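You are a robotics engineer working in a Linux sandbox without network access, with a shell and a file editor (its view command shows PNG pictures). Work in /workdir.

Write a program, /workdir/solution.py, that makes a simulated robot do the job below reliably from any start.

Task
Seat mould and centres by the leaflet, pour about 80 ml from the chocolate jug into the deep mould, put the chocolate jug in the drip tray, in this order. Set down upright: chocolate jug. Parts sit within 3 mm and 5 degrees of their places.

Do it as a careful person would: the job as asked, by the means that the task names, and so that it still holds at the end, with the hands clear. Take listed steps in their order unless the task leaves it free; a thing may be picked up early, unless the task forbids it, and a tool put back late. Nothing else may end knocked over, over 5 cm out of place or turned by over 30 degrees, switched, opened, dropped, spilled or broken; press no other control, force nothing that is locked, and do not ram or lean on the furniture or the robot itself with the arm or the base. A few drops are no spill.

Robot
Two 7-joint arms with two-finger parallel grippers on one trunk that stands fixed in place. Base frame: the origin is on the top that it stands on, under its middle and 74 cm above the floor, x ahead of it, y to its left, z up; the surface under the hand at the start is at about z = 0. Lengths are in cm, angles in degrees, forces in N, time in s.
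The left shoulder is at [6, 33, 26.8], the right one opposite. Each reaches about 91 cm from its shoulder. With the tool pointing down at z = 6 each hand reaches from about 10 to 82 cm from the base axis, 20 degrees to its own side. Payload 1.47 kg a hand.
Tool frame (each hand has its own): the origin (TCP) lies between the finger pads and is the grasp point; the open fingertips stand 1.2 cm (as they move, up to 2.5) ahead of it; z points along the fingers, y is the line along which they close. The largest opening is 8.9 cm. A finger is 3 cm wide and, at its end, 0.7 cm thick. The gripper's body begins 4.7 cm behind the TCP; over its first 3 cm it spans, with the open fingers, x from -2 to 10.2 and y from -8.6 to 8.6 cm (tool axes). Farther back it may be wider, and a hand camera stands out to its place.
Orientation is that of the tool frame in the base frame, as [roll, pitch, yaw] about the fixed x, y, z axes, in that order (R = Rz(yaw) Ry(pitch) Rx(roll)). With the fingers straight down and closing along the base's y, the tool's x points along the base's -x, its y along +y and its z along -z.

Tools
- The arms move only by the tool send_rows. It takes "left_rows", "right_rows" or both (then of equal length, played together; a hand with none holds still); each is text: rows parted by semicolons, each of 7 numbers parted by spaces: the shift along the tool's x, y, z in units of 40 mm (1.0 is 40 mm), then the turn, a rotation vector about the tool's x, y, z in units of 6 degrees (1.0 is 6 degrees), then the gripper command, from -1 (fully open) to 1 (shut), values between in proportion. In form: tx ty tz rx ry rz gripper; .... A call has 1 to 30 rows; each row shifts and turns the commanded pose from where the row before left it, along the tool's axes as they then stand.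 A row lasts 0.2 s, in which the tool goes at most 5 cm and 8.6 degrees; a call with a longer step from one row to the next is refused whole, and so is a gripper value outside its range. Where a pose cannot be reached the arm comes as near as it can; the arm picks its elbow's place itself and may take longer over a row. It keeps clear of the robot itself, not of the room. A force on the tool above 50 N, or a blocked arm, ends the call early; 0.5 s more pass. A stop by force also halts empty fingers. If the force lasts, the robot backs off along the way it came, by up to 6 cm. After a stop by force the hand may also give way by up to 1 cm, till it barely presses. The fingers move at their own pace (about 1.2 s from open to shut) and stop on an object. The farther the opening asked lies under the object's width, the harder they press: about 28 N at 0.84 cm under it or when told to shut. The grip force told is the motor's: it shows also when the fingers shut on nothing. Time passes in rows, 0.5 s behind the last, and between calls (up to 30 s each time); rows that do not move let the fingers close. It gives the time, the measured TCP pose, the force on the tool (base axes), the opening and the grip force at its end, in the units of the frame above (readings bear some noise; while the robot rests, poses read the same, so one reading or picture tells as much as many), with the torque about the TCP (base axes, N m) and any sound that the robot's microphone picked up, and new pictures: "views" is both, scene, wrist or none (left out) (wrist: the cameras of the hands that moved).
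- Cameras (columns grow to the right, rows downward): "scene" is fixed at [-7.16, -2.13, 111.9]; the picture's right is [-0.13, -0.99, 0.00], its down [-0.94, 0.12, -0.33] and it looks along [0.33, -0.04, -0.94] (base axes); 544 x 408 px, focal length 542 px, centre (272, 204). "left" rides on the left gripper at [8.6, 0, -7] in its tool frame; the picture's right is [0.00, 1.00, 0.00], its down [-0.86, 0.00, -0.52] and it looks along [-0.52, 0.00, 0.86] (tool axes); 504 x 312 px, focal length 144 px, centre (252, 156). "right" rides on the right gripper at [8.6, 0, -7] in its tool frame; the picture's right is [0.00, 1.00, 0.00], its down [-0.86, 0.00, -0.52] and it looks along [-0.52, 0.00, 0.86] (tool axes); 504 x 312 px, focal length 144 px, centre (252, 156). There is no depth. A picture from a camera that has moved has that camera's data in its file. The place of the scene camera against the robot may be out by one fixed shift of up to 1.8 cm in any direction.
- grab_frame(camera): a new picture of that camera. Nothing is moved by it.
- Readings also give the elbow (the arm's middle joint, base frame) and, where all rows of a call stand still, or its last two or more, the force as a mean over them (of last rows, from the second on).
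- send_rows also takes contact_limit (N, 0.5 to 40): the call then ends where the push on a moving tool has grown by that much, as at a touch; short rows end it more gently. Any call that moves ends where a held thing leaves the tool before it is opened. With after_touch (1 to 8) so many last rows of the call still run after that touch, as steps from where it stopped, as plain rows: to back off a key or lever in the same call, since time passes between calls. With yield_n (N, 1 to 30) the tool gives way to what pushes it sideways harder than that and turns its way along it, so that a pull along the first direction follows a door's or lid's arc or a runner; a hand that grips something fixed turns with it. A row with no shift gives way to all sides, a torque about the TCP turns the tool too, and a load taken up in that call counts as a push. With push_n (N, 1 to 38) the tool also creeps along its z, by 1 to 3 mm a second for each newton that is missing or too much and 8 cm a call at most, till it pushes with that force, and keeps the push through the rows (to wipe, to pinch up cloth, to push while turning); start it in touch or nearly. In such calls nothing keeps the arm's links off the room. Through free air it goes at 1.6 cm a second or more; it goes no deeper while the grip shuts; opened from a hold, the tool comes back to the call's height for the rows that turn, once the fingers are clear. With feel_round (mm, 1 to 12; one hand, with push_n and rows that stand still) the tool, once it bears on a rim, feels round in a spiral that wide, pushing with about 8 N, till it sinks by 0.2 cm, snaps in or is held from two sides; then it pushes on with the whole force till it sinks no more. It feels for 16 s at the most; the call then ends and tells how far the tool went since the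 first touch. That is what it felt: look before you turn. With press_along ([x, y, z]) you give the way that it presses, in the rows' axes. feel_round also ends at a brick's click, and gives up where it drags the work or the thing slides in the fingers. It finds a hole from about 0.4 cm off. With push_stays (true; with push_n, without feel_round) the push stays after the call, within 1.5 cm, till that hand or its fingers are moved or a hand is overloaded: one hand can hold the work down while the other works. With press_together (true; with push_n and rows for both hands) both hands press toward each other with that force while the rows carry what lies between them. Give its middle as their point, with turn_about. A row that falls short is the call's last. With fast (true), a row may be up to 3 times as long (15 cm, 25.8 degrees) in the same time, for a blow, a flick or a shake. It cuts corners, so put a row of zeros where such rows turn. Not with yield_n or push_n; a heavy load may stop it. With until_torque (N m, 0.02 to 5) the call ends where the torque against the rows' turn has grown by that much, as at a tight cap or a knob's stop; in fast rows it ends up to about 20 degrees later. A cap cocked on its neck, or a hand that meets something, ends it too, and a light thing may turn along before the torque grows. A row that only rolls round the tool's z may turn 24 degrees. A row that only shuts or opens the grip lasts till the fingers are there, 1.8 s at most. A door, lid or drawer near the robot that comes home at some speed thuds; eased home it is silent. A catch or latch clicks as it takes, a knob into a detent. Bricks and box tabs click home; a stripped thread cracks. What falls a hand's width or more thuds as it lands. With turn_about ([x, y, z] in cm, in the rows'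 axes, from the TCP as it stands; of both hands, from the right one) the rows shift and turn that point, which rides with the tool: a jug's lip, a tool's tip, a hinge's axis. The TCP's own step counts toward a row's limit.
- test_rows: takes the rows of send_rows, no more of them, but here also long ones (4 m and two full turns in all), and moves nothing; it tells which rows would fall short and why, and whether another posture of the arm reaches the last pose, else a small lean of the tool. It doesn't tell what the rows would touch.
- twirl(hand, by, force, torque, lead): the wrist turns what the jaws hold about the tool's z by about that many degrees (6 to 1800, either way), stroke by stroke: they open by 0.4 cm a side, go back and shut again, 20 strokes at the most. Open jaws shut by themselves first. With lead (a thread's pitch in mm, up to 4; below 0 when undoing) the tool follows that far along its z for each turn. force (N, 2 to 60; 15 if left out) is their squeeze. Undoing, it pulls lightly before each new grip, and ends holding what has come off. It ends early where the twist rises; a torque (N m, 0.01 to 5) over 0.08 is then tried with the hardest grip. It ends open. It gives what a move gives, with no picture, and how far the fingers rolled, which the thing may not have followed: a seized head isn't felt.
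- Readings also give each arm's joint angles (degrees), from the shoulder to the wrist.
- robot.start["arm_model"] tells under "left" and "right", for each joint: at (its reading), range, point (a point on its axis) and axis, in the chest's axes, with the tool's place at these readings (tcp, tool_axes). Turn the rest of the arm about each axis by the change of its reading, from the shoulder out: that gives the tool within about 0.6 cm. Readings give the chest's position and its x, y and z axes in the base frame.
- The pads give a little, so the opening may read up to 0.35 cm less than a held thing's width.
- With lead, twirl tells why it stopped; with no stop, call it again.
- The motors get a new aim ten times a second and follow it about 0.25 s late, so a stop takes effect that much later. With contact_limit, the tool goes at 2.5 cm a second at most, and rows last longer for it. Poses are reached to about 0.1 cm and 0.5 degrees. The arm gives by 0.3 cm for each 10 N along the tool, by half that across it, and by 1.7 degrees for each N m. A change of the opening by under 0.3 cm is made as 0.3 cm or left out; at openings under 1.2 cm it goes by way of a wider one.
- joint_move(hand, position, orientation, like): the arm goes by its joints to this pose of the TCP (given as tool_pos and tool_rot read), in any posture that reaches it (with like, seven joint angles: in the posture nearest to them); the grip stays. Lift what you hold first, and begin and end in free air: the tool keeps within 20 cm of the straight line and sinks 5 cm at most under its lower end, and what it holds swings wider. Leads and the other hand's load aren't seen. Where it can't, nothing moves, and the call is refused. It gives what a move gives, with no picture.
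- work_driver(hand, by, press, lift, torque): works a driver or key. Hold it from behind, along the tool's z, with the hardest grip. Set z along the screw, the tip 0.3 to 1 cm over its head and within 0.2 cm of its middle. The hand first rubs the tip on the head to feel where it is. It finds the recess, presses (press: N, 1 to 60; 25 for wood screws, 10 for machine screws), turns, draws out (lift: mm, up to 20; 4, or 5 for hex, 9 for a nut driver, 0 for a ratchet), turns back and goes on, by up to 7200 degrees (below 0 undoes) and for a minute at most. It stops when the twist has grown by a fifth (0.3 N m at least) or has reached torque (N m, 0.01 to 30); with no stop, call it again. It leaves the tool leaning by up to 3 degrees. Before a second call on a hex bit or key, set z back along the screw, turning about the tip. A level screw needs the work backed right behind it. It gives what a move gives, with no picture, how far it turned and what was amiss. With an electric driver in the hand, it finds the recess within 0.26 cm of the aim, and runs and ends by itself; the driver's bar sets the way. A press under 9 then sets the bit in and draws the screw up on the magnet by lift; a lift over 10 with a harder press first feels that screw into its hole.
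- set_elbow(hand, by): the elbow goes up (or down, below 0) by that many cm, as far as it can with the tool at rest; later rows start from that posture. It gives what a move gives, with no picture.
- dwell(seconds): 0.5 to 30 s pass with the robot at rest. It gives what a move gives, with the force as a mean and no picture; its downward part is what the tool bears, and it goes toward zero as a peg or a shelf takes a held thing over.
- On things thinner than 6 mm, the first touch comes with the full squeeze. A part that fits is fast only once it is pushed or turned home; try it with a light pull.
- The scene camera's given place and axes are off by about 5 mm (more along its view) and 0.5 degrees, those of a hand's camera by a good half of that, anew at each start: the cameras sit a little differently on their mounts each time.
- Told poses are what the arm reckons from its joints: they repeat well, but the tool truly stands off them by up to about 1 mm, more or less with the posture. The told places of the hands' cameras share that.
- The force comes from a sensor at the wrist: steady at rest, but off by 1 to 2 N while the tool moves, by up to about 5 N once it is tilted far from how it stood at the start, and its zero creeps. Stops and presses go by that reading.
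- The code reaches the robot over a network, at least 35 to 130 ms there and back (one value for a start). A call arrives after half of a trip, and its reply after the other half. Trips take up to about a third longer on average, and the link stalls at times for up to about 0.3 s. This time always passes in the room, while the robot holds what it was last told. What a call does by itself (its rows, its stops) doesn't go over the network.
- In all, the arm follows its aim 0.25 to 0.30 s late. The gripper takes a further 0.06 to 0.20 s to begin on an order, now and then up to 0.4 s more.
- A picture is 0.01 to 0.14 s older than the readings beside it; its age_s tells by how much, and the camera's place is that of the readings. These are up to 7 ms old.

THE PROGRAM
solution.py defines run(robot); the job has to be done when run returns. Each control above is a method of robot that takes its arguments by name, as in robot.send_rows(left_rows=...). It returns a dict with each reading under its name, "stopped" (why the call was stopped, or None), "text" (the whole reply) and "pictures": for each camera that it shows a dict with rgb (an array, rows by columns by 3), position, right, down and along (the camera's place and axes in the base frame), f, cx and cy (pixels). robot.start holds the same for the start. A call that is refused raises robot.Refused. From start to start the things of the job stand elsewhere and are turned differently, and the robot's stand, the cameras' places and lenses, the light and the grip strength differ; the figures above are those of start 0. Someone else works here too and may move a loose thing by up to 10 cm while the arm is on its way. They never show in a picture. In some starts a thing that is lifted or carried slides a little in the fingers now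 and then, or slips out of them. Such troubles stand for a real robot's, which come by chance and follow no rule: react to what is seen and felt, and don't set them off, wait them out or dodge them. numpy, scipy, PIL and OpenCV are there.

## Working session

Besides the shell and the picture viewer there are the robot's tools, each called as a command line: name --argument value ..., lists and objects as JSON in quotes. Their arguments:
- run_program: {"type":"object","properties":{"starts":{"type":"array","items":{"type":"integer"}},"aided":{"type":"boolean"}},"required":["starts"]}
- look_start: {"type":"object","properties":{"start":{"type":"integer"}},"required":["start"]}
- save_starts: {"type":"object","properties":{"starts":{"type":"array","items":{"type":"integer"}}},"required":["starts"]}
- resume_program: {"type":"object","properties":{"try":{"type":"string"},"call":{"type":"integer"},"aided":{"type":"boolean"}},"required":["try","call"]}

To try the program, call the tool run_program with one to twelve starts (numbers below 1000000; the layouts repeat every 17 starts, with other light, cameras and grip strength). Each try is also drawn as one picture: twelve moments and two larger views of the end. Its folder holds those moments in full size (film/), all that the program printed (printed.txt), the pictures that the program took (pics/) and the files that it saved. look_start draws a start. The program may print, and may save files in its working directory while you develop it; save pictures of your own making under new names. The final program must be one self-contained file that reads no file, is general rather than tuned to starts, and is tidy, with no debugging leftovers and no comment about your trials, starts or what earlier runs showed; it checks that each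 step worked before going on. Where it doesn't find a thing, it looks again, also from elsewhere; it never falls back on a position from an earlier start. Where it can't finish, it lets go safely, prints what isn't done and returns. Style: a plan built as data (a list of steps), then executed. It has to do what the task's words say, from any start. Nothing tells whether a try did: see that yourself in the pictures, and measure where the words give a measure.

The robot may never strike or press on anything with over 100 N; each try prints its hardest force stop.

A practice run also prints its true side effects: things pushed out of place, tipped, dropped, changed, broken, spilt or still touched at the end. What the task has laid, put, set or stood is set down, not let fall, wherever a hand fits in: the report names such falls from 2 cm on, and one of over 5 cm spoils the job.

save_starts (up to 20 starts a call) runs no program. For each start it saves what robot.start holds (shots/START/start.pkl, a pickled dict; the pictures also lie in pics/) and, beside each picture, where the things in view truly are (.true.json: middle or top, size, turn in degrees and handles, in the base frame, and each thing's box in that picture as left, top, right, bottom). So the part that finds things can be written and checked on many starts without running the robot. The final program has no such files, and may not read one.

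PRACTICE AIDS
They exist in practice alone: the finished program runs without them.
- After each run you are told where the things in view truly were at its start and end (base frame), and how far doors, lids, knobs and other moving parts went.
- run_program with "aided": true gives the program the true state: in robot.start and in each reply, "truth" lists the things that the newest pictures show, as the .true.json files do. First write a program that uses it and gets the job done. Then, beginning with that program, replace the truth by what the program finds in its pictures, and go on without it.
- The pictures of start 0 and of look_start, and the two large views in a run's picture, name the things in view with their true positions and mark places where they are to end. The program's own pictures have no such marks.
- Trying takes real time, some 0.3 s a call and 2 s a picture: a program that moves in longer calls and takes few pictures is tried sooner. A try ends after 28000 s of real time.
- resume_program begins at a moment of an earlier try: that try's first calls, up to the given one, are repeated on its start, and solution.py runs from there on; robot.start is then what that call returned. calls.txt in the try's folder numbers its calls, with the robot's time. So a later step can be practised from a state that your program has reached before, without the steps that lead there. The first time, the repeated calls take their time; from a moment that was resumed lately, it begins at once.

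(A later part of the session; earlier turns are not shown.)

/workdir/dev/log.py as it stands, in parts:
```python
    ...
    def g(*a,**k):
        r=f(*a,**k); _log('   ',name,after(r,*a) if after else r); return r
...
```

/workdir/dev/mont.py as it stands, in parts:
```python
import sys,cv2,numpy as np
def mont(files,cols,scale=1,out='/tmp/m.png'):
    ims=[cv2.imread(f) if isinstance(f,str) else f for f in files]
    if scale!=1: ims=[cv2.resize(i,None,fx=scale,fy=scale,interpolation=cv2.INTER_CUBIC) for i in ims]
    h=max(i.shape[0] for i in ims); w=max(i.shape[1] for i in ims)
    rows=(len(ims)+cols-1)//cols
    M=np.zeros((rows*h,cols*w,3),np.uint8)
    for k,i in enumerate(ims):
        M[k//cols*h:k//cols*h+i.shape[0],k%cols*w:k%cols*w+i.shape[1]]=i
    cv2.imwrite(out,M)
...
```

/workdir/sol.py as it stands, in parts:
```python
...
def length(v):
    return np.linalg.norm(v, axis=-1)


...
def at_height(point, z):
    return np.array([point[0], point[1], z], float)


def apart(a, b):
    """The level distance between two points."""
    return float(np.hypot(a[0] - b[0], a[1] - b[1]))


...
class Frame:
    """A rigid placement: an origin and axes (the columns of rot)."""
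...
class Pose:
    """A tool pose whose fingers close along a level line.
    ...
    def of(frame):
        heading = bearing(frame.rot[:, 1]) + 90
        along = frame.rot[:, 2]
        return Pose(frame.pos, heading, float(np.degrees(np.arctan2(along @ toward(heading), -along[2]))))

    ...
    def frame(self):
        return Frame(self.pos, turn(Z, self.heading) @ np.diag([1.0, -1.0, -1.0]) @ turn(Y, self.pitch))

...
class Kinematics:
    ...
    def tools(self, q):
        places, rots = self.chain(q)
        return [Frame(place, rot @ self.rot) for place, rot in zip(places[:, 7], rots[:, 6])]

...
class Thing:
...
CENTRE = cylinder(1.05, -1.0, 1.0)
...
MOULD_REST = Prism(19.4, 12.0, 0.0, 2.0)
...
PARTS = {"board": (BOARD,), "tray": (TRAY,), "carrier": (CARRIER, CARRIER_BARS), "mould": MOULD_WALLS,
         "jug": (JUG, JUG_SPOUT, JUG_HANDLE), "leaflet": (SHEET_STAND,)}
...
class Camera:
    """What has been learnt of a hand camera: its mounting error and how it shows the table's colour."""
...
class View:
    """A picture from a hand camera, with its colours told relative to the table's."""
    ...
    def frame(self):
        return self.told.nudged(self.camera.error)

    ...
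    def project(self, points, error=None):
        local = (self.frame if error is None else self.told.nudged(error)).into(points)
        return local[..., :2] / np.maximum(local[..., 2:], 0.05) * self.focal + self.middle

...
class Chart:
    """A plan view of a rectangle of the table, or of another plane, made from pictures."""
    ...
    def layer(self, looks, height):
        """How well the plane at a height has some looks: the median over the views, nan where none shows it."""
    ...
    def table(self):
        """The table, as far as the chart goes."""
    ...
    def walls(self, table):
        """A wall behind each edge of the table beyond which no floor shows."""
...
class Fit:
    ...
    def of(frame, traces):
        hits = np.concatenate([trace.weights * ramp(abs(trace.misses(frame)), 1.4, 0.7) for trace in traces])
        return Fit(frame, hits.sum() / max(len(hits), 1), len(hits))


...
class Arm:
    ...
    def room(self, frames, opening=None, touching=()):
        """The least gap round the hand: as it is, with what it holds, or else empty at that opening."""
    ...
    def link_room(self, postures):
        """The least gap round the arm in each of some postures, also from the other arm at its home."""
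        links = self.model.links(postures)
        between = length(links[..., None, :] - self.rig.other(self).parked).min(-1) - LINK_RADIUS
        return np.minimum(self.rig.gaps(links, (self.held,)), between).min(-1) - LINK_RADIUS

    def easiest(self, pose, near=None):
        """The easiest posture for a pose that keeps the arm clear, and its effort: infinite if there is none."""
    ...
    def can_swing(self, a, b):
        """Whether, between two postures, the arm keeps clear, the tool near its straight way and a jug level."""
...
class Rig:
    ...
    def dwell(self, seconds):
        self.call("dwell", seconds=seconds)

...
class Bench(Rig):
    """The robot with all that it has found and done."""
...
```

```bash
cd /workdir && cut -c1-190 runs/021_start205/log.txt | sed -n '/STEP read/,$p' | head -50
```

```text
  48.2 STEP read the leaflet (call 31)
  48.2     fit board [11, 12, 13] s0.94/819 [29.81 27.85  0.  ] y105.9 t0.0 moved[ 0.31 -0.65  0.  ] 
  51.7   #32 joint r [ 46.97 -14.21  25.02] h6 p55 o8.88 g0.1 F[0.0, -0.3, -0.1]   
  51.7   #33 look 14 observe<study_leaflet<carry_out
  54.6   #34 joint r [ 54.94 -20.98  24.27] h26 p55 o8.88 g0.0 F[0.4, -0.2, -0.4]   
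  54.6   #35 look 15 observe<study_leaflet<carry_out
  57.6   #36 joint r [46.23 -2.23 16.07] h-14 p55 o8.88 g0.0 F[-0.1, -0.4, 0.7]   
  57.6   #37 look 16 observe<study_leaflet<carry_out
  57.6 STEP seat the mould on the carrier (call 37)
  65.3   #38 send_ r [ 39.64 -33.29  16.47] h-2 p11 o8.88 g0.1 F[-0.2, -0.1, 0.1]   play<follow<carry
  66.3   #39 send_ r [ 41.28 -34.21  16.56] h-2 p10 o8.88 g0.1 F[0.1, -0.1, 0.0]   play<follow<carry
  66.3   #40 look 17 observe<locate<seat_mould
  66.3     fit mould [17] s0.99/216 [ 48.97 -34.04   2.17] y91.4 t0.3 moved[-0.33  0.06  0.17] true [ 48.8 -34.    3. ] y-89.0 t0 d[ 0.17 -0.04]
  66.3     fit carrier [17] s0.99/55 [27.96 -8.44  0.  ] y170.5 t0.0 moved[0.07 0.21 0.  ] true [27.9 -8.6  0.7] y170.0 t0 d[0.06 0.16]
  66.3     mould_is_seated False
  70.6   #41 send_ r [ 22.97 -13.88  18.21] h48 p10 o8.88 g0.0 F[0.3, -0.1, -0.3]   play<follow<carry
  70.6   #42 look 18 observe<locate<seat_mould
  70.6     fit carrier [18] s1.00/99 [27.97 -8.48  0.  ] y170.3 t0.0 moved[ 0.02 -0.04  0.  ] true [27.9 -8.6  0.7] y170.0 t0 d[0.07 0.12]
  72.6   #43 send_ r [ 22.98 -13.91  18.2 ] h48 p10 o5.61 g0.0 F[0.3, -0.1, -0.2]   grip<seat_mould<carry_out
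  72.6 SETBACK the right arm finds no clear way to [ 49. -32.  10.]
  78.8   #44 send_ r [ 41.83 -33.78  16.57] h-1 p10 o5.61 g0.1 F[0.3, 0.0, 0.1]   play<follow<carry
  78.8   #45 look 19 observe<locate<seat_mould
  78.8     fit mould [19] s0.99/216 [ 48.97 -34.05   2.18] y91.4 t0.4 moved[-0.   -0.01  0.01] true [ 48.8 -34.    3. ] y-89.0 t0 d[ 0.17 -0.05]
  78.8     fit carrier [19] s0.99/67 [27.96 -8.46  0.  ] y170.5 t0.0 moved[-0.02  0.02  0.  ] true [27.9 -8.6  0.7] y170.0 t0 d[0.06 0.14]
  78.8     mould_is_seated False
  83.0   #46 send_ r [ 23.09 -13.82  17.93] h48 p10 o5.61 g0.1 F[0.4, 0.1, 0.0]   play<follow<carry
  83.0   #47 look 20 observe<locate<seat_mould
  83.0     fit carrier [20] s1.00/97 [28.   -8.47  0.  ] y170.4 t0.0 moved[ 0.04 -0.02  0.  ] true [27.9 -8.6  0.7] y170.0 t0 d[0.1  0.13]
  83.0 SETBACK the right arm finds no clear way to [ 49. -36.  10.]
  89.7   #48 send_ r [ 41.78 -33.87  16.44] h-1 p10 o5.61 g0.1 F[0.0, -0.2, 0.1]   play<follow<carry
  89.7   #49 look 21 observe<locate<seat_mould
  89.7     fit mould [21] s0.98/216 [ 48.99 -34.06   2.19] y91.4 t0.2 moved[ 0.03 -0.01  0.  ] true [ 48.8 -34.    3. ] y-89.0 t0 d[ 0.19 -0.06]
  89.7     fit carrier [21] s0.99/67 [27.98 -8.47  0.  ] y170.5 t0.0 moved[-0.02  0.    0.  ] true [27.9 -8.6  0.7] y170.0 t0 d[0.08 0.13]
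  89.7     mould_is_seated False
  94.0   #50 send_ r [ 23.17 -13.79  18.12] h48 p10 o5.61 g0.1 F[0.4, 0.0, -0.1]   play<follow<carry
  94.0   #51 look 22 observe<locate<seat_mould
  94.0     fit carrier [22] s1.00/98 [27.97 -8.49  0.  ] y170.3 t0.0 moved[-0.01 -0.02  0.  ] true [27.9 -8.6  0.7] y170.0 t0 d[0.07 0.11]
  94.0 SETBACK the right arm finds no clear way to [ 49. -32.  10.]
 100.9   #52 send_ r [ 41.73 -33.96  16.62] h-1 p10 o5.61 g0.0 F[0.3, 0.1, 0.2]   play<follow<carry
 100.9   #53 look 23 observe<locate<seat_mould
 100.9     fit mould [23] s0.98/216 [ 48.98 -34.04   2.19] y91.4 t0.3 moved[-0.02  0.02  0.  ] true [ 48.8 -34.    3. ] y-89.0 t0 d[ 0.18 -0.04]
 100.9     fit carrier [23] s0.99/67 [27.96 -8.48  0.  ] y170.5 t0.0 moved[-0.01  0.02  0.  ] true [27.9 -8.6  0.7] y170.0 t0 d[0.06 0.12]
 100.9     mould_is_seated False
 105.3   #54 send_ r [ 23.13 -13.82  18.14] h48 p10 o5.61 g0.0 F[0.4, 0.2, -0.1]   play<follow<carry
 105.3   #55 look 24 observe<locate<seat_mould
 105.3     fit carrier [24] s1.00/98 [27.97 -8.47  0.  ] y170.4 t0.0 moved[0.01 0.   0.  ] true [27.9 -8.6  0.7] y170.0 t0 d[0.07 0.13]
 105.3 SETBACK the right arm finds no clear way to [ 49. -36.  10.]
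 111.8   #56 send_ r [ 41.72 -33.85  16.53] h-1 p10 o5.61 g0.1 F[0.0, -0.1, 0.0]   play<follow<carry
 111.8   #57 look 25 observe<locate<seat_mould
 111.8     fit mould [25] s0.99/216 [ 48.98 -34.05   2.16] y91.4 t0.3 moved[-0.4  -0.02 -0.03] true [ 48.8 -34.    3. ] y-89.0 t0 d[ 0.18 -0.05]
```

```bash
cd /workdir
cat > solution.py <<'E'
import numpy as np, pickle
def run(robot):
    H='right'
    def rows(os,dz=0,dy=0,**k):
        return robot.send_rows(**{H+'_rows':'; '.join(f'0 {dy/4} {dz/4} 0 0 0 {1-2*o/8.89:.5f}' for o in os)},**k)
    def s(r): return f"{r[H+'_opening']:.2f}"
    P=[]
    def look(tag):
        im=robot.grab_frame(camera=H)['pictures'][H]['rgb']; P.append((tag,im))
        c=im[140:215,215:290].astype(float); g=np.clip((c[...,1]-c[...,0])/(c[...,1]+8)+0.05,0,0.15)*(c[...,1]-c[...,2]>8)
        return ((g.sum(0)*np.arange(215,290)).sum()/max(g.sum(),1e-6)-251.5)
    rot=robot.start['right_tool_rot']
    rows([3.4]*5,-1.0)
    robot.joint_move(hand=H,position=[40.9,2.8,8.85],orientation=rot)
    rows([3.4]*10,0.55)
    side=1
    def prep(o0):
        nonlocal side
        side=-side; rows([o0]); rows([o0]*8,dy=side*(o0-2.0+0.15)/8)
    A=2.6
    for name,o0,f in (('base',A,lambda:robot.dwell(seconds=0.5)),('0.8',3.4,lambda:rows([A])),('0.35',2.95,lambda:rows([A])),('1.5',4.1,lambda:rows([A])),('0.55',3.15,lambda:rows([A])),
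                      ('ramp',3.4,lambda:rows(list(np.linspace(3.4,A,17)))),('moving',3.4,lambda:rows([A]*4,dz=0.03*side)),('0.2',2.8,lambda:rows([A]))):
        t=[]
        for k in range(6):
            prep(o0); t0=robot.dwell(seconds=0.5)['t']; r=f(); r2=robot.dwell(seconds=0.5); t.append(f"{-side*look(name):.2f} ({s(r)},{s(r2)},{r['t']-t0:.1f})")
        print(name,*t)
    pickle.dump(P,open('P.pkl','wb'))
E
```

```text
(no output)
```

resume_program --try "017_start204" --call 83

```text
start 204: the program ran to its end; ended at 473 s after 291 calls; force stops 0; side effects: none; picture: runs/022_start204/film.png
truly, at the start (base frame, cm): steel carrier middle [20.7, -8.2, 0.7], turned 9.0 degrees; deep mould middle [46.6, -37.2, 3.0], turned -82.0 degrees; marshmallow centre middle [24.6, 34.8, 1.0], turned -32.0 degrees; biscuit centre middle [42.3, 38.3, 1.3], turned -122.0 degrees; marzipan centre middle [49.6, 38.6, 1.0], turned 179.0 degrees; biscuit centre middle [43.8, 28.7, 1.8], turned 21.0 degrees; marzipan centre middle [52.6, 26.8, 1.8], turned 75.0 degrees; marshmallow centre middle [35.1, 28.6, 1.0], turned -89.0 degrees; marshmallow centre middle [23.2, 10.4, 1.0], turned -125.0 degrees; marzipan centre middle [49.8, 22.5, 1.8], turned 76.0 degrees; biscuit centre middle [42.9, 23.7, 1.8], turned 46.0 degrees; marzipan centre middle [40.9, 2.8, 1.0], turned 42.0 degrees; biscuit centre middle [50.2, 9.4, 1.0], turned 78.0 degrees; marshmallow centre middle [18.5, 11.3, 1.0], turned -159.0 degrees; chocolate jug middle [26.2, -27.4, 4.3], turned -128.0 degrees; drip tray top [26.7, -43.1, 0.4], turned -73.0 degrees
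truly, at the end (base frame, cm): steel carrier middle [20.7, -8.2, 0.7], turned 9.0 degrees; deep mould middle [20.6, -8.1, 1.5], turned 9.0 degrees; marshmallow centre middle [24.6, 34.8, 1.0], turned -32.0 degrees; biscuit centre middle [42.3, 38.3, 1.3], turned -122.0 degrees; marzipan centre middle [49.6, 38.6, 1.0], turned 179.0 degrees; biscuit centre middle [43.8, 28.7, 1.8], turned 21.0 degrees; marzipan centre middle [52.6, 26.8, 1.8], turned 75.0 degrees; marshmallow centre middle [35.1, 28.6, 1.0], turned -89.0 degrees; marshmallow centre middle [14.4, -12.7, 1.9], turned -170.0 degrees; marzipan centre middle [49.8, 22.5, 1.8], turned 76.0 degrees; biscuit centre middle [42.9, 23.7, 1.8], turned 46.0 degrees; marzipan centre middle [40.5, 2.8, 1.0], turned 37.0 degrees; biscuit centre middle [50.2, 9.4, 1.0], turned 78.0 degrees; marshmallow centre middle [18.5, 11.3, 1.0], turned -159.0 degrees; chocolate jug middle [26.2, -27.4, 4.3], turned -128.0 degrees; drip tray top [26.7, -43.1, 0.4], turned -73.0 degrees
base 2.57 (2.60,2.60,1.0) 5.07 (2.60,2.60,1.0) 2.40 (2.60,2.60,1.0) 5.16 (2.60,2.60,1.0) 2.49 (2.60,2.60,1.0) 5.14 (2.60,2.60,1.0)
0.8 2.68 (2.60,2.60,1.1) 5.12 (2.60,2.60,0.9) 2.54 (2.60,2.60,1.0) 5.05 (2.60,2.60,1.2) 2.45 (2.60,2.60,1.2) 5.06 (2.60,2.60,1.2)
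0.35 2.52 (2.60,2.60,0.9) 5.13 (2.60,2.60,0.9) 2.56 (2.60,2.60,1.0) 5.10 (2.60,2.60,1.0) 2.70 (2.60,2.60,1.2) 5.17 (2.60,2.60,1.3)
1.5 2.69 (2.60,2.60,1.2) 5.21 (2.60,2.60,1.2) 2.61 (2.60,2.60,1.2) 5.15 (2.60,2.60,0.9) 2.56 (2.60,2.60,1.1) 4.83 (2.60,2.60,1.1)
0.55 2.67 (2.60,2.60,0.9) 5.25 (2.60,2.60,1.0) 2.64 (2.60,2.60,1.0) 5.30 (2.60,2.60,1.0) 2.57 (2.60,2.60,1.0) 5.27 (2.60,2.60,1.0)
ramp 2.18 (2.52,2.52,4.6) 4.53 (2.52,2.52,4.5) 2.22 (2.52,2.52,4.5) 4.52 (2.52,2.52,4.5) 2.30 (2.52,2.52,3.9) 4.70 (2.52,2.52,4.0)
moving 2.48 (2.64,2.64,1.7) 5.11 (2.64,2.64,1.7) 2.56 (2.64,2.64,1.7) 5.07 (2.64,2.64,1.8) 2.60 (2.64,2.64,1.8) 5.32 (2.64,2.64,1.8)
0.2 2.69 (2.64,2.64,0.8) 5.48 (2.64,2.64,0.8) 2.67 (2.64,2.64,0.8) 5.10 (2.64,2.64,0.8) 2.68 (2.64,2.64,0.8) 5.47 (2.64,2.64,0.7)
```

```bash
cd /workdir && cat > solution.py <<'E'
import numpy as np, pickle
def run(robot):
    H='right'
    def rows(os,dz=0,dy=0,**k):
        return robot.send_rows(**{H+'_rows':'; '.join(f'0 {dy/4} {dz/4} 0 0 0 {1-2*o/8.89:.5f}' for o in os)},**k)
    def s(r): return f"{r[H+'_opening']:.2f}/{r[H+'_grasp_force']:.1f}"+('!' if r['stopped'] else '')
    t=[];sg=1
    for k in range(10):
        sg=-sg; t0=robot.dwell(seconds=0.5)['t']; r=rows([1.9]*4,0.03*sg); t.append(f"{s(r)}@{r['t']-t0:.1f} {s(robot.dwell(seconds=0.7))} |"); rows([3.4])
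    print('moving',*t)
    print(r['text'])
E
```

```text
(no output)
```

resume_program --try "017_start204" --call 83

```text
start 204: the program ran to its end; ended at 192 s after 40 calls; force stops 0; side effects: none; picture: runs/023_start204/film.png
truly, at the start (base frame, cm): steel carrier middle [20.7, -8.2, 0.7], turned 9.0 degrees; deep mould middle [46.6, -37.2, 3.0], turned -82.0 degrees; marshmallow centre middle [24.6, 34.8, 1.0], turned -32.0 degrees; biscuit centre middle [42.3, 38.3, 1.3], turned -122.0 degrees; marzipan centre middle [49.6, 38.6, 1.0], turned 179.0 degrees; biscuit centre middle [43.8, 28.7, 1.8], turned 21.0 degrees; marzipan centre middle [52.6, 26.8, 1.8], turned 75.0 degrees; marshmallow centre middle [35.1, 28.6, 1.0], turned -89.0 degrees; marshmallow centre middle [23.2, 10.4, 1.0], turned -125.0 degrees; marzipan centre middle [49.8, 22.5, 1.8], turned 76.0 degrees; biscuit centre middle [42.9, 23.7, 1.8], turned 46.0 degrees; marzipan centre middle [40.9, 2.8, 1.0], turned 42.0 degrees; biscuit centre middle [50.2, 9.4, 1.0], turned 78.0 degrees; marshmallow centre middle [18.5, 11.3, 1.0], turned -159.0 degrees; chocolate jug middle [26.2, -27.4, 4.3], turned -128.0 degrees; drip tray top [26.7, -43.1, 0.4], turned -73.0 degrees
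truly, at the end (base frame, cm): steel carrier middle [20.7, -8.2, 0.7], turned 9.0 degrees; deep mould middle [20.6, -8.1, 1.5], turned 9.0 degrees; marshmallow centre middle [24.6, 34.8, 1.0], turned -32.0 degrees; biscuit centre middle [42.3, 38.3, 1.3], turned -122.0 degrees; marzipan centre middle [49.6, 38.6, 1.0], turned 179.0 degrees; biscuit centre middle [43.8, 28.7, 1.8], turned 21.0 degrees; marzipan centre middle [52.6, 26.8, 1.8], turned 75.0 degrees; marshmallow centre middle [35.1, 28.6, 1.0], turned -89.0 degrees; marshmallow centre middle [14.4, -12.7, 1.9], turned -170.0 degrees; marzipan centre middle [49.8, 22.5, 1.8], turned 76.0 degrees; biscuit centre middle [42.9, 23.7, 1.8], turned 46.0 degrees; marzipan centre middle [40.9, 2.8, 1.0], turned 42.0 degrees; biscuit centre middle [50.2, 9.4, 1.0], turned 78.0 degrees; marshmallow centre middle [18.5, 11.3, 1.0], turned -163.0 degrees; chocolate jug middle [26.2, -27.4, 4.3], turned -128.0 degrees; drip tray top [26.7, -43.1, 0.4], turned -73.0 degrees
moving 1.96/1.3@1.8 1.96/1.5 | 2.00/1.6!@2.0 1.92/0.1 | 1.92/0.3@1.8 1.92/0.3 | 1.92/0.1@1.8 1.92/0.0 | 1.92/0.1@1.8 1.92/0.1 | 1.92/0.0@1.8 1.92/0.1 | 1.92/0.1@1.8 1.92/0.1 | 1.92/0.1@1.8 1.92/0.1 | 1.92/0.0@1.8 1.92/0.1 | 1.92/0.1@1.8 1.92/0.0 |
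t: 189.5
left_tool_pos: [47.99, 33.0, 36.96]
left_tool_rot: [-180.0, -10.1, 0.0]
left_contact_force: [0.4, 0.0, -0.6]
left_wrist_torque: [0.0, 0.05, 0.01]
left_opening: 2.72
left_grasp_force: 0.1
left_joint angles: [7.2, -19.4, -5.8, 115.9, -2.3, 73.3, 1.9]
left_elbow: [1.3, 34.12, 56.23]
right_tool_pos: [18.49, 11.21, 3.82]
right_tool_rot: [179.7, 0.2, 114.2]
right_contact_force: [-0.1, 0.2, 0.1]
right_wrist_torque: [-0.03, -0.01, 0.0]
right_opening: 1.92
right_grasp_force: 0.1
right_joint angles: [70.0, 16.9, 4.2, 130.9, -2.9, 32.2, -37.6]
right_elbow: [10.28, -20.18, 53.29]
right joints allow a turn about the tool's z of: [250.0, -180.0]
chest position: [-0.02, -0.0, 26.81]
chest axes: [[1.0, 0.0, 0.0], [0.0, 1.0, 0.0], [0.0, 0.0, 1.0]]
```

```bash
cd /workdir && cat > solution.py <<'E'
import numpy as np
def run(robot):
    H='right'
    def rows(os,dz=0,dx=0):
        return robot.send_rows(**{H+'_rows':'; '.join(f'{dx/4} 0 {dz/4} 0 0 0 {1-2*o/8.89:.5f}' for o in os)})
    def s(r): return f"{r[H+'_opening']:.2f}/{r[H+'_grasp_force']:.1f}"+('!' if r['stopped'] else '')
    rot=robot.start['right_tool_rot']
    rows([3.4]*5,-1.0)
    robot.joint_move(hand=H,position=[50.2,9.4,8.85],orientation=rot)
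    rows([3.4]*10,0.5)
    sg=1
    for depth in (0,0.9):
        rows([3.4]*3,depth/3)
        t=[]
        for a in np.arange(4.0,8.9,0.2):
            rows([a]); t0=robot.dwell(seconds=0.5)['t']; sg=-sg; r=rows([1.9],0,0.05*sg); q=robot.dwell(seconds=0.5); t.append(f"{a:.1f}>{s(r)}@{r['t']-t0:.1f},{s(q)}")
        print(depth,*t)
E
```

```text
(no output)
```

resume_program --try "017_start204" --call 83

```text
start 204: the program ran to its end; ended at 416 s after 205 calls; force stops 0; side effects: centre biscuit is still touched; picture: runs/024_start204/film.png
truly, at the start (base frame, cm): steel carrier middle [20.7, -8.2, 0.7], turned 9.0 degrees; deep mould middle [46.6, -37.2, 3.0], turned -82.0 degrees; marshmallow centre middle [24.6, 34.8, 1.0], turned -32.0 degrees; biscuit centre middle [42.3, 38.3, 1.3], turned -122.0 degrees; marzipan centre middle [49.6, 38.6, 1.0], turned 179.0 degrees; biscuit centre middle [43.8, 28.7, 1.8], turned 21.0 degrees; marzipan centre middle [52.6, 26.8, 1.8], turned 75.0 degrees; marshmallow centre middle [35.1, 28.6, 1.0], turned -89.0 degrees; marshmallow centre middle [23.2, 10.4, 1.0], turned -125.0 degrees; marzipan centre middle [49.8, 22.5, 1.8], turned 76.0 degrees; biscuit centre middle [42.9, 23.7, 1.8], turned 46.0 degrees; marzipan centre middle [40.9, 2.8, 1.0], turned 42.0 degrees; biscuit centre middle [50.2, 9.4, 1.0], turned 78.0 degrees; marshmallow centre middle [18.5, 11.3, 1.0], turned -159.0 degrees; chocolate jug middle [26.2, -27.4, 4.3], turned -128.0 degrees; drip tray top [26.7, -43.1, 0.4], turned -73.0 degrees
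truly, at the end (base frame, cm): steel carrier middle [20.7, -8.2, 0.7], turned 9.0 degrees; deep mould middle [20.6, -8.1, 1.5], turned 9.0 degrees; marshmallow centre middle [24.6, 34.8, 1.0], turned -32.0 degrees; biscuit centre middle [42.3, 38.3, 1.3], turned -122.0 degrees; marzipan centre middle [49.6, 38.6, 1.0], turned 179.0 degrees; biscuit centre middle [43.8, 28.7, 1.8], turned 21.0 degrees; marzipan centre middle [52.6, 26.8, 1.8], turned 75.0 degrees; marshmallow centre middle [35.1, 28.6, 1.0], turned -89.0 degrees; marshmallow centre middle [14.4, -12.7, 1.9], turned -170.0 degrees; marzipan centre middle [49.8, 22.5, 1.8], turned 76.0 degrees; biscuit centre middle [42.9, 23.7, 1.8], turned 46.0 degrees; marzipan centre middle [40.9, 2.8, 1.0], turned 42.0 degrees; biscuit centre middle [50.1, 9.7, 1.0], turned 88.0 degrees; marshmallow centre middle [18.5, 11.3, 1.0], turned -159.0 degrees; chocolate jug middle [26.2, -27.4, 4.3], turned -128.0 degrees; drip tray top [26.7, -43.1, 0.4], turned -73.0 degrees
0 4.0>2.08/3.3@1.2,2.08/3.8 4.2>2.08/3.7@2.1,2.08/2.9 4.4>2.04/5.3@1.7,2.04/5.8 4.6>2.08/3.5@1.1,2.08/3.2 4.8>2.04/4.5@1.8,2.04/4.7 5.0>2.08/3.3@1.3,2.08/4.2 5.2>2.08/3.6@1.9,2.08/3.5 5.4>2.08/4.2@2.1,2.08/3.7 5.6>2.04/5.0@2.3,2.04/5.5 5.8>2.08/3.5@1.3,2.08/2.8 6.0>2.04/4.1@1.4,2.04/3.8 6.2>2.04/4.3@2.2,2.04/3.8 6.4>2.04/2.8@2.2,2.04/3.6 6.6>2.04/3.6@2.3,2.04/3.4 6.8>2.04/4.0@1.6,2.04/4.2 7.0>2.04/3.7@1.6,2.04/3.8 7.2>2.04/3.7@1.6,2.04/3.6 7.4>2.04/3.9@1.6,2.04/3.4 7.6>2.04/10.2@1.6,2.04/3.6 7.8>2.04/10.6@1.6,2.04/4.0 8.0>2.04/10.0@1.6,2.04/3.5 8.2>2.04/10.4@1.6,2.04/3.7 8.4>2.04/10.3@1.6,2.04/3.5 8.6>2.04/3.8@2.4,2.04/3.6 8.8>2.04/4.2@2.5,2.04/3.9
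0.9 4.0>2.04/3.5@1.9,2.04/4.1 4.2>2.04/3.5@2.0,2.04/3.7 4.4>2.04/6.1@2.3,2.04/5.2 4.6>2.04/4.2@1.6,2.04/3.8 4.8>2.04/5.3@2.1,2.04/5.8 5.0>2.04/3.0@1.4,2.04/3.4 5.2>2.04/3.2@2.1,2.04/2.6 5.4>2.04/3.2@1.9,2.04/3.7 5.6>2.04/3.0@1.3,2.04/3.4 5.8>2.00/2.7@1.3,2.00/2.8 6.0>2.00/3.1@2.0,2.00/3.4 6.2>2.00/9.5@1.3,2.00/3.3 6.4>2.00/3.4@1.3,2.00/3.1 6.6>2.00/3.5@2.3,2.00/3.3 6.8>2.00/10.4@1.6,2.00/3.3 7.0>2.00/3.6@1.6,2.00/3.4 7.2>2.00/3.6@1.6,2.00/3.4 7.4>2.00/3.2@1.6,2.00/3.6 7.6>2.00/3.7@1.6,2.00/3.2 7.8>2.00/3.4@2.5,2.00/3.4 8.0>2.00/3.5@1.8,2.00/3.9 8.2>2.00/2.4@1.8,2.00/2.5 8.4>2.00/3.0@1.8,2.00/3.0 8.6>2.00/2.9@2.5,2.00/2.9 8.8>2.00/2.4@1.8,2.00/2.2
```

```bash
cd /workdir && cat > solution.py <<'E'
import numpy as np
def run(robot):
    H='right'
    def rows(os,dz=0,dx=0):
        return robot.send_rows(**{H+'_rows':'; '.join(f'{dx/4} 0 {dz/4} 0 0 0 {1-2*o/8.89:.5f}' for o in os)})
    def s(r): return f"{r[H+'_opening']:.2f}/{r[H+'_grasp_force']:.1f}"+('!' if r['stopped'] else '')
    def F(): 
        q=[robot.dwell(seconds=0.5) for _ in range(3)]; return f"{q[-1][H+'_opening']:.2f}/{np.mean([r[H+'_grasp_force'] for r in q]):.1f}"
    def goto(p):
        r=rows([3.4]); 
        if r[H+'_tool_pos'][2]<6: rows([3.4]*5,-1.0)
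        robot.joint_move(hand=H,position=[*p,12],orientation=[180,0,90]); robot.joint_move(hand=H,position=[*p,8.85],orientation=[180,0,90]); rows([3.4]*10,0.5)
    def test(name,seq,n):
        t=[]
        for k in range(n):
            for o in seq: t0=robot.dwell(seconds=0.5)['t']; r=rows([o])
            t.append(f"{s(r)}@{r['t']-t0:.1f}>{F()}"); rows([3.0])
        print(name,*t)
    goto((23.2,10.45)); test('2.05',[2.05],3); test('2.0',[2.0],4); test('1.96',[1.96],6); test('1.93',[1.93],6)
    goto((18.47,11.27)); test('2.1>1.92',[2.1,1.92],8)
    goto((24.6,34.8)); test('2.02>1.9',[2.02,1.9],4); test('2.06>1.9',[2.06,1.9],6)
E
```

```text
(no output)
```

resume_program --try "017_start204" --call 62

```text
start 204: the program ran to its end; ended at 393 s after 272 calls; force stops 0; side effects: none; picture: runs/025_start204/film.png
truly, at the start (base frame, cm): steel carrier middle [20.7, -8.2, 0.7], turned 9.0 degrees; deep mould middle [46.6, -37.2, 3.0], turned -82.0 degrees; marshmallow centre middle [24.6, 34.8, 1.0], turned -32.0 degrees; biscuit centre middle [42.3, 38.3, 1.3], turned -122.0 degrees; marzipan centre middle [49.6, 38.6, 1.0], turned 179.0 degrees; biscuit centre middle [43.8, 28.7, 1.8], turned 21.0 degrees; marzipan centre middle [52.6, 26.8, 1.8], turned 75.0 degrees; marshmallow centre middle [35.1, 28.6, 1.0], turned -89.0 degrees; marshmallow centre middle [23.2, 10.4, 1.0], turned -125.0 degrees; marzipan centre middle [49.8, 22.5, 1.8], turned 76.0 degrees; biscuit centre middle [42.9, 23.7, 1.8], turned 46.0 degrees; marzipan centre middle [40.9, 2.8, 1.0], turned 42.0 degrees; biscuit centre middle [50.2, 9.4, 1.0], turned 78.0 degrees; marshmallow centre middle [18.5, 11.3, 1.0], turned -159.0 degrees; chocolate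 jug middle [26.2, -27.4, 4.3], turned -128.0 degrees; drip tray top [26.7, -43.1, 0.4], turned -73.0 degrees
truly, at the end (base frame, cm): steel carrier middle [20.7, -8.2, 0.7], turned 9.0 degrees; deep mould middle [20.6, -8.1, 1.5], turned 9.0 degrees; marshmallow centre middle [24.6, 34.8, 1.0], turned -33.0 degrees; biscuit centre middle [42.3, 38.3, 1.3], turned -122.0 degrees; marzipan centre middle [49.6, 38.6, 1.0], turned 179.0 degrees; biscuit centre middle [43.8, 28.7, 1.8], turned 21.0 degrees; marzipan centre middle [52.6, 26.8, 1.8], turned 75.0 degrees; marshmallow centre middle [35.1, 28.6, 1.0], turned -89.0 degrees; marshmallow centre middle [23.2, 10.4, 1.0], turned -123.0 degrees; marzipan centre middle [49.8, 22.5, 1.8], turned 76.0 degrees; biscuit centre middle [42.9, 23.7, 1.8], turned 46.0 degrees; marzipan centre middle [40.9, 2.8, 1.0], turned 42.0 degrees; biscuit centre middle [50.2, 9.4, 1.0], turned 78.0 degrees; marshmallow centre middle [18.5, 11.3, 1.0], turned -159.0 degrees; chocolate jug middle [26.2, -27.4, 4.3], turned -128.0 degrees; drip tray top [26.7, -43.1, 0.4], turned -73.0 degrees
2.05 2.08/0.1@1.2>2.08/0.1 2.08/0.1@1.1>2.08/0.0 2.08/0.0@0.9>2.08/0.1
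2.0 2.00/0.6@1.2>2.00/0.8 2.04/0.3@1.2>2.04/0.7 2.04/0.1@1.2>2.04/0.4 2.00/1.0@0.9>2.00/0.8
1.96 2.00/1.2@1.1>2.00/0.7 1.96/1.9@1.0>1.96/1.3 2.00/0.6@1.2>2.00/0.6 2.00/0.4@1.2>2.00/0.3 1.96/1.6@1.0>1.96/1.2 2.00/0.8@1.1>2.00/0.7
1.93 1.96/1.4@1.1>1.96/1.5 1.64/17.6@1.2>1.92/0.2 1.92/0.0@1.2>1.92/0.3 1.92/0.0@1.2>1.92/0.1 1.92/0.0@1.2>1.92/0.0 1.92/0.0@1.0>1.92/0.0
2.1>1.92 1.92/2.2@0.7>1.92/1.9 2.08/0.1@0.8>2.08/0.0 2.08/0.2@0.8>2.08/0.0 2.08/0.0@0.8>2.08/0.0 2.08/0.0@0.7>2.08/0.1 2.08/0.0@0.7>2.08/0.0 2.08/0.1@0.7>2.08/0.0 2.08/0.0@0.8>2.08/0.1
2.02>1.9 2.76/1.1!@1.5>1.92/0.3 2.04/0.0@0.8>2.04/0.0 2.04/0.0@0.8>2.04/0.1 2.04/0.1@0.7>2.04/0.1
2.06>1.9 2.04/0.0@0.7>2.04/0.1 2.04/0.0@0.8>2.04/0.1 2.04/0.1@0.8>2.04/0.1 2.04/0.1@0.8>2.04/0.1 2.04/0.0@0.7>2.04/0.1 2.04/0.1@0.7>2.04/0.1
```

```bash
cd /workdir
cat > dev/rp.py <<'E'
"""replay helpers for S.pkl written by dev/log.py"""
import pickle,sys,glob,os
from sol import *
np.set_printoptions(suppress=True,precision=2,linewidth=200)
def load(run): return pickle.load(open(glob.glob(f'/workdir/runs/{run}*/S.pkl')[0],'rb'))
def view(s,cam=None):
    v=View.__new__(View); v.told=Frame(*s['told']); v.focal=s['focal']; v.middle=s['middle']; v.tool=Frame(*s['tool']); v.opening=s['opening']; v.rgb=s['rgb']; v.images={}
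    if cam is None: cam=Camera(); cam.error=s['error']; cam.table=s['table']
    v.camera=cam; return v
def true(s,name,pos=None):
    c=[t for t in s['truth'] or [] if name in t['name']]
    return c[0] if pos is None else min(c,key=lambda t:apart(t.get('centre',t.get('top')),pos))
class Fake:
    class Refused(Exception): pass
    def __init__(s,n=0): s.start=pickle.load(open(f'/workdir/shots/{n}/start.pkl','rb'))
def bench_at(s,n=0):
    b=Bench(Fake(n))
    for name,pos,rot in s['things']: b.things.append(Thing(name,Frame(pos,rot),PARTS.get(name,(MOULD_REST,) if name=='rest' else (CENTRE,))))
    return b
def bgr(s): return np.ascontiguousarray(s['rgb'][:,:,::-1])
def sheet(ims,cols,f='/tmp/m.png'):
    ims=list(ims); ims+=[np.zeros_like(ims[0])]*(-len(ims)%cols)
    cv2.imwrite(f,np.vstack([np.hstack(ims[i:i+cols]) for i in range(0,len(ims),cols)]))
def label(im,t,k=1):
    im=cv2.resize(im,None,fx=k,fy=k,interpolation=cv2.INTER_CUBIC) if k!=1 else im.copy(); cv2.putText(im,str(t),(4,16),0,0.5,(0,255,255),1); return im
def crop(s,p,r=40,k=3,t=''):
    u,v=view(s).project(np.array(p,float)).round().astype(int); im=cv2.copyMakeBorder(bgr(s),300,300,300,300,0); u=np.clip(u,-200,700);v=np.clip(v,-200,500)
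    return label(im[v+300-r:v+300+r,u+300-r:u+300+r],t,k)
E
ls shots | tr '\n' ' '; cat > /tmp/a.py <<'E'
from rp import *
S=load('021_start205'); V=[view(s) for s in S[:8]]
ch=Chart(V); t=ch.table(); print(t.frame.pos,t.frame.yaw,t.parts)
for w in ch.walls(t): print('wall',w.frame.pos,w.frame.yaw)
rgb=np.stack([ch.layer(lambda c,k=k:c[...,k],0.0) for k in (2,1,0)],-1)*V[0].camera.table[::-1]
a=np.nan_to_num(rgb).clip(0,255).astype(np.uint8)[::-1,::-1]; p=(np.nan_to_num(ch.layer(pale,0.0))*255).astype(np.uint8)[::-1,::-1]
top=np.hstack([label(np.ascontiguousarray(a),'',2),label(cv2.cvtColor(p,8),'',2)])
sheet([label(bgr(s),i) for i,s in enumerate(S[:8])]+[label(bgr(S[i]),i) for i in (14,15,16)],3,'/tmp/m2.png'); cv2.imwrite('/tmp/m.png',top)
E
./py /tmp/a.py
```

```text
0 1 10 101 102 103 104 105 106 107 108 109 11 110 111 112 113 114 115 116 117 118 119 12 120 13 14 15 16 2 3 4 5 6 7 8 9 [39. -4.  0.] 90.0 (Prism(long=np.float64(138.0), wide=np.float64(89.0), low=-1.0, high=0.0, corner=0.0, x=0.0, y=0.0),)
wall [84.7 -4.   0. ] -1.90833280887811e-14
```

View /tmp/m.png

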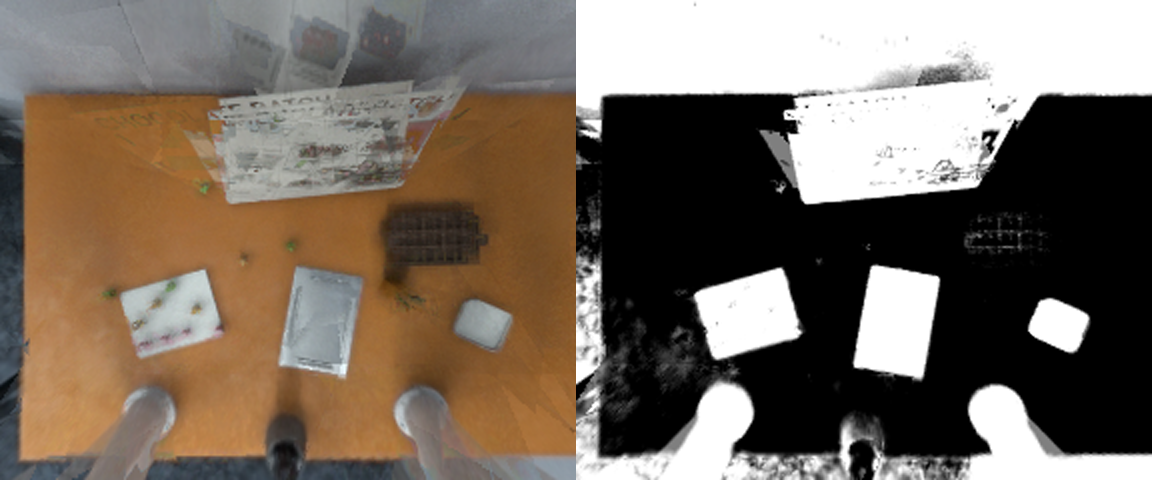

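View /tmp/m2.png

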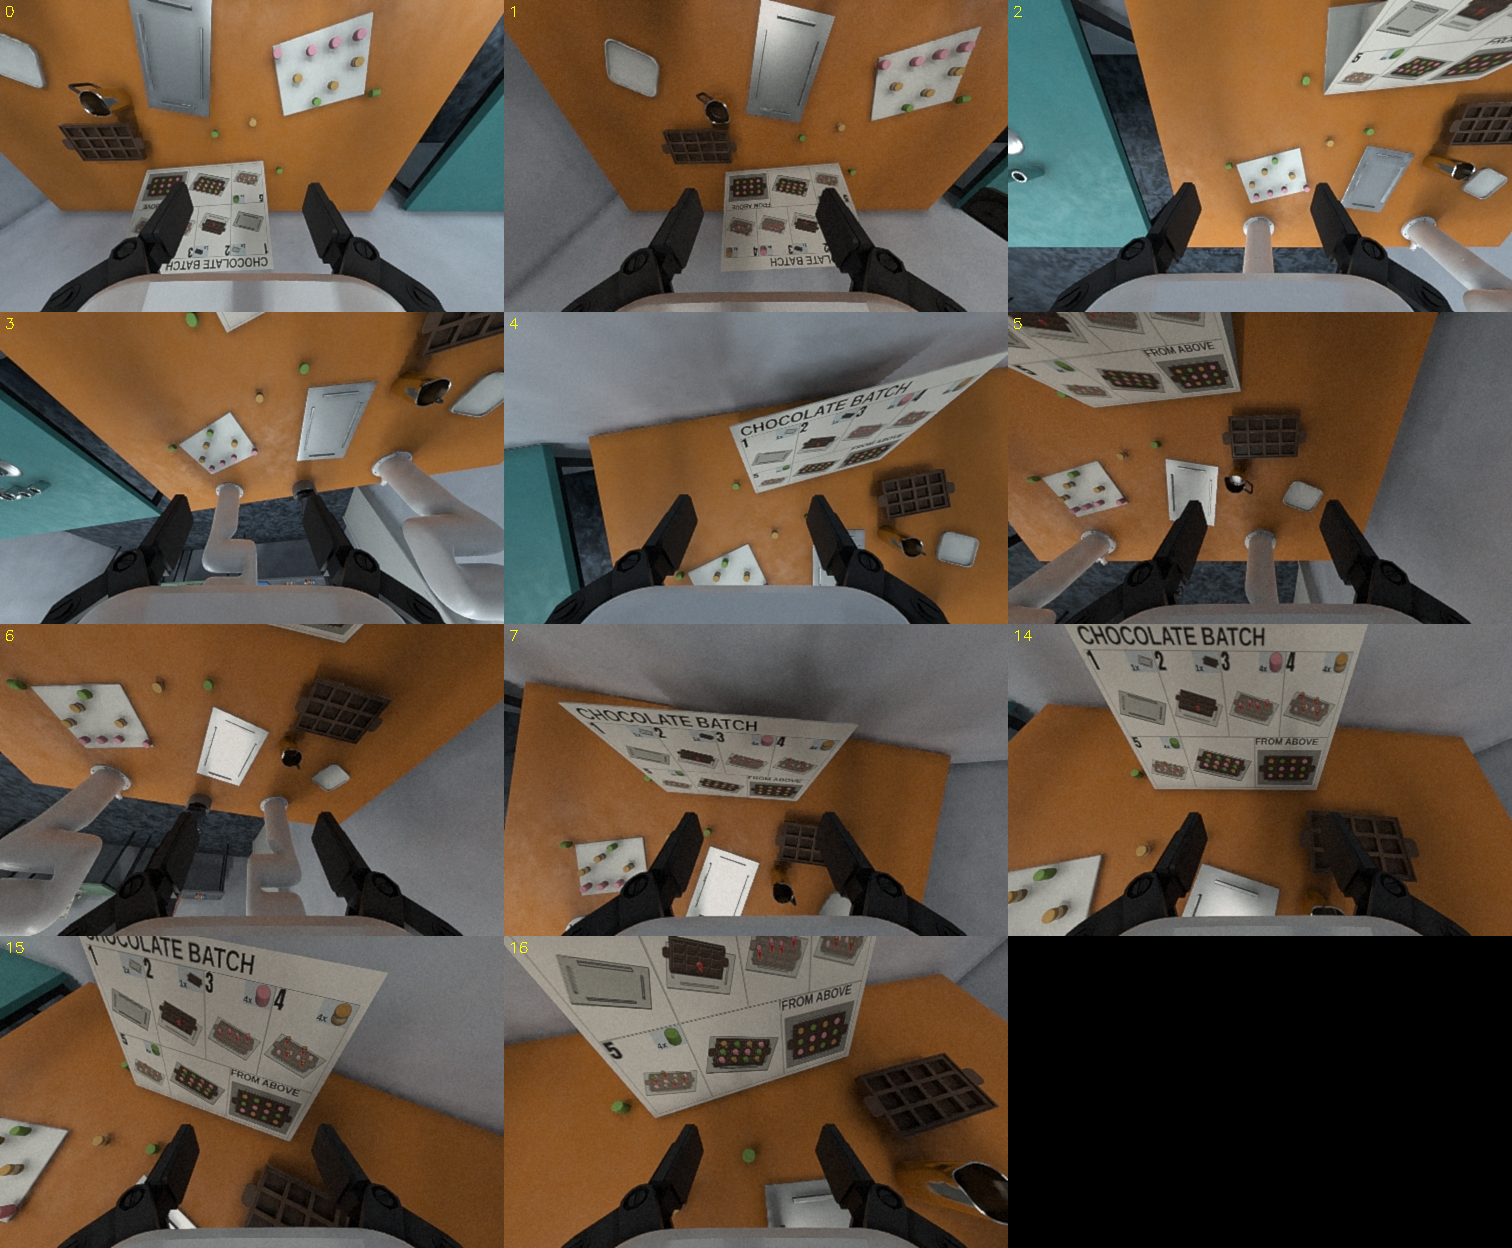

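```bash
cd /workdir && cat > /tmp/a.py <<'E'
from rp import *
S=load('021_start205'); b=bench_at(S[16],1); a=b.arms[1]
for t in b.things[:8]: print(t.name,t.frame.pos,round(t.frame.yaw))
q=None
for s in S[11:19]:
    p=Pose.of(Frame(*s['tool'])); q2,e=a.easiest(p,q); print(s['tag'],p.pos,round(p.heading),round(p.pitch),q2,round(e,2), a.link_room(q2[None]) if q2 is not None else '', a.room([p.frame]), q is not None and q2 is not None and a.can_swing(q,q2)); q=q2
E
./py /tmp/a.py
```

```text
leaflet [58.5 -7.   0. ] -84
carrier [27.89 -8.64  0.  ] 170
board [29.81 27.85  0.  ] 106
tray [ 27. -48.   0.] 68
mould [ 48.5 -34.5   2. ] 90
jug [ 36. -26.   0.] 48
rest [ 48.5 -34.5   0. ] 90
marzipan [46.34 -1.08  1.  ] 0
observe<calibrate_camera<carry_out [22.54 -3.82 16.63] -42 10 [ 54.74 -19.64  10.98 146.89  -7.36  55.66 111.4 ] 0.41 [11.19] 12.392290134879886 False
observe<calibrate_camera<carry_out [17.88 -6.54 10.25] -12 25 [ 67.83 -22.24  13.21 163.21 -29.9   43.38 114.6 ] 1.01 [7.48] 1.8882040493004553 True
observe<calibrate_camera<carry_out [ 33.33 -13.49  16.6 ] 138 10 [  48.07  -20.16  -17.44  146.93    4.34   55.27 -109.  ] 0.42 [16.03] 9.291086960500353 True
observe<study_leaflet<carry_out [ 46.97 -14.21  25.02] 6 55 [ 49.37  -9.55   2.23 149.54  83.24 -35.6  -51.2 ] 0.97 [10.69] 17.988453484650126 True
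observe<study_leaflet<carry_out [ 54.94 -20.98  24.27] 26 55 [ 77.37 -22.89 -61.36 154.33  17.02 -18.11 -37.  ] 0.97 [12.39] 13.30723025226764 True
observe<study_leaflet<carry_out [46.23 -2.23 16.07] -14 55 [ 51.99  31.72  15.78 114.71  98.73 -62.85 -40.6 ] 1.34 [13.85] 14.098194701230957 True
observe<locate<seat_mould [ 41.28 -34.21  16.56] -2 10 [ -1.99 -25.24   0.01 155.13   0.01  40.01   0.  ] 0.18 [12.91] 6.967081823705179 False
observe<locate<seat_mould [ 22.97 -13.88  18.21] 48 10 [ 25.63 -57.68  22.65 167.56  23.91  59.58 -19.  ] 1.25 [6.6] 12.684279871822447 True
```

```bash
cd /workdir && cat >> /tmp/a.py <<'E'
def why(a_,b_):
    P=np.linspace(a_,b_,40); F=a.model.tools(P); pl=np.array([f.pos for f in F])
    return f"stray {length(pl-np.linspace(pl[0],pl[-1],40)).max():.1f} sink {pl[[0,-1],2].min()-pl[:,2].min():.1f} link {a.link_room(P).min():.1f} room {a.room(F):.1f}"
q=np.array([ 51.99,31.72,15.78,114.71,98.73,-62.85,-40.6]); qh=a.easiest(a.home)[0]
print(qh,why(q,qh))
p=Pose.of(Frame(*S[16]['tool']))
for z in (23,37):
    q2,e=a.easiest(replace(p,pos=at_height(p.pos,z)),q); print(q2,e,why(q,q2),'|',why(q2,qh))
E
./py /tmp/a.py | tail -3; sed -n 1,3p runs/021_start205/calls.txt
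```

```text
[  0.08 -19.19  -0.06 115.75  -0.02  73.44   0.  ] stray 24.2 sink 0.0 link 13.9 room 8.0
[ 60.35  23.68   5.47 109.94 109.35 -61.2  -55.  ] 1.573547506767062 stray 0.2 sink 0.0 link 13.5 room 14.1 | stray 24.8 sink 0.0 link 13.5 room 11.4
[-30.17 -45.58  66.7  126.53  -3.73  38.22  59.  ] 0.9442490006135508 stray 24.8 sink 0.0 link 3.2 room 14.1 | stray 6.3 sink 0.0 link 3.2 room 20.3
1 0.1 s grab_frame
2 0.1 s grab_frame
3 3.7 s joint_move
```

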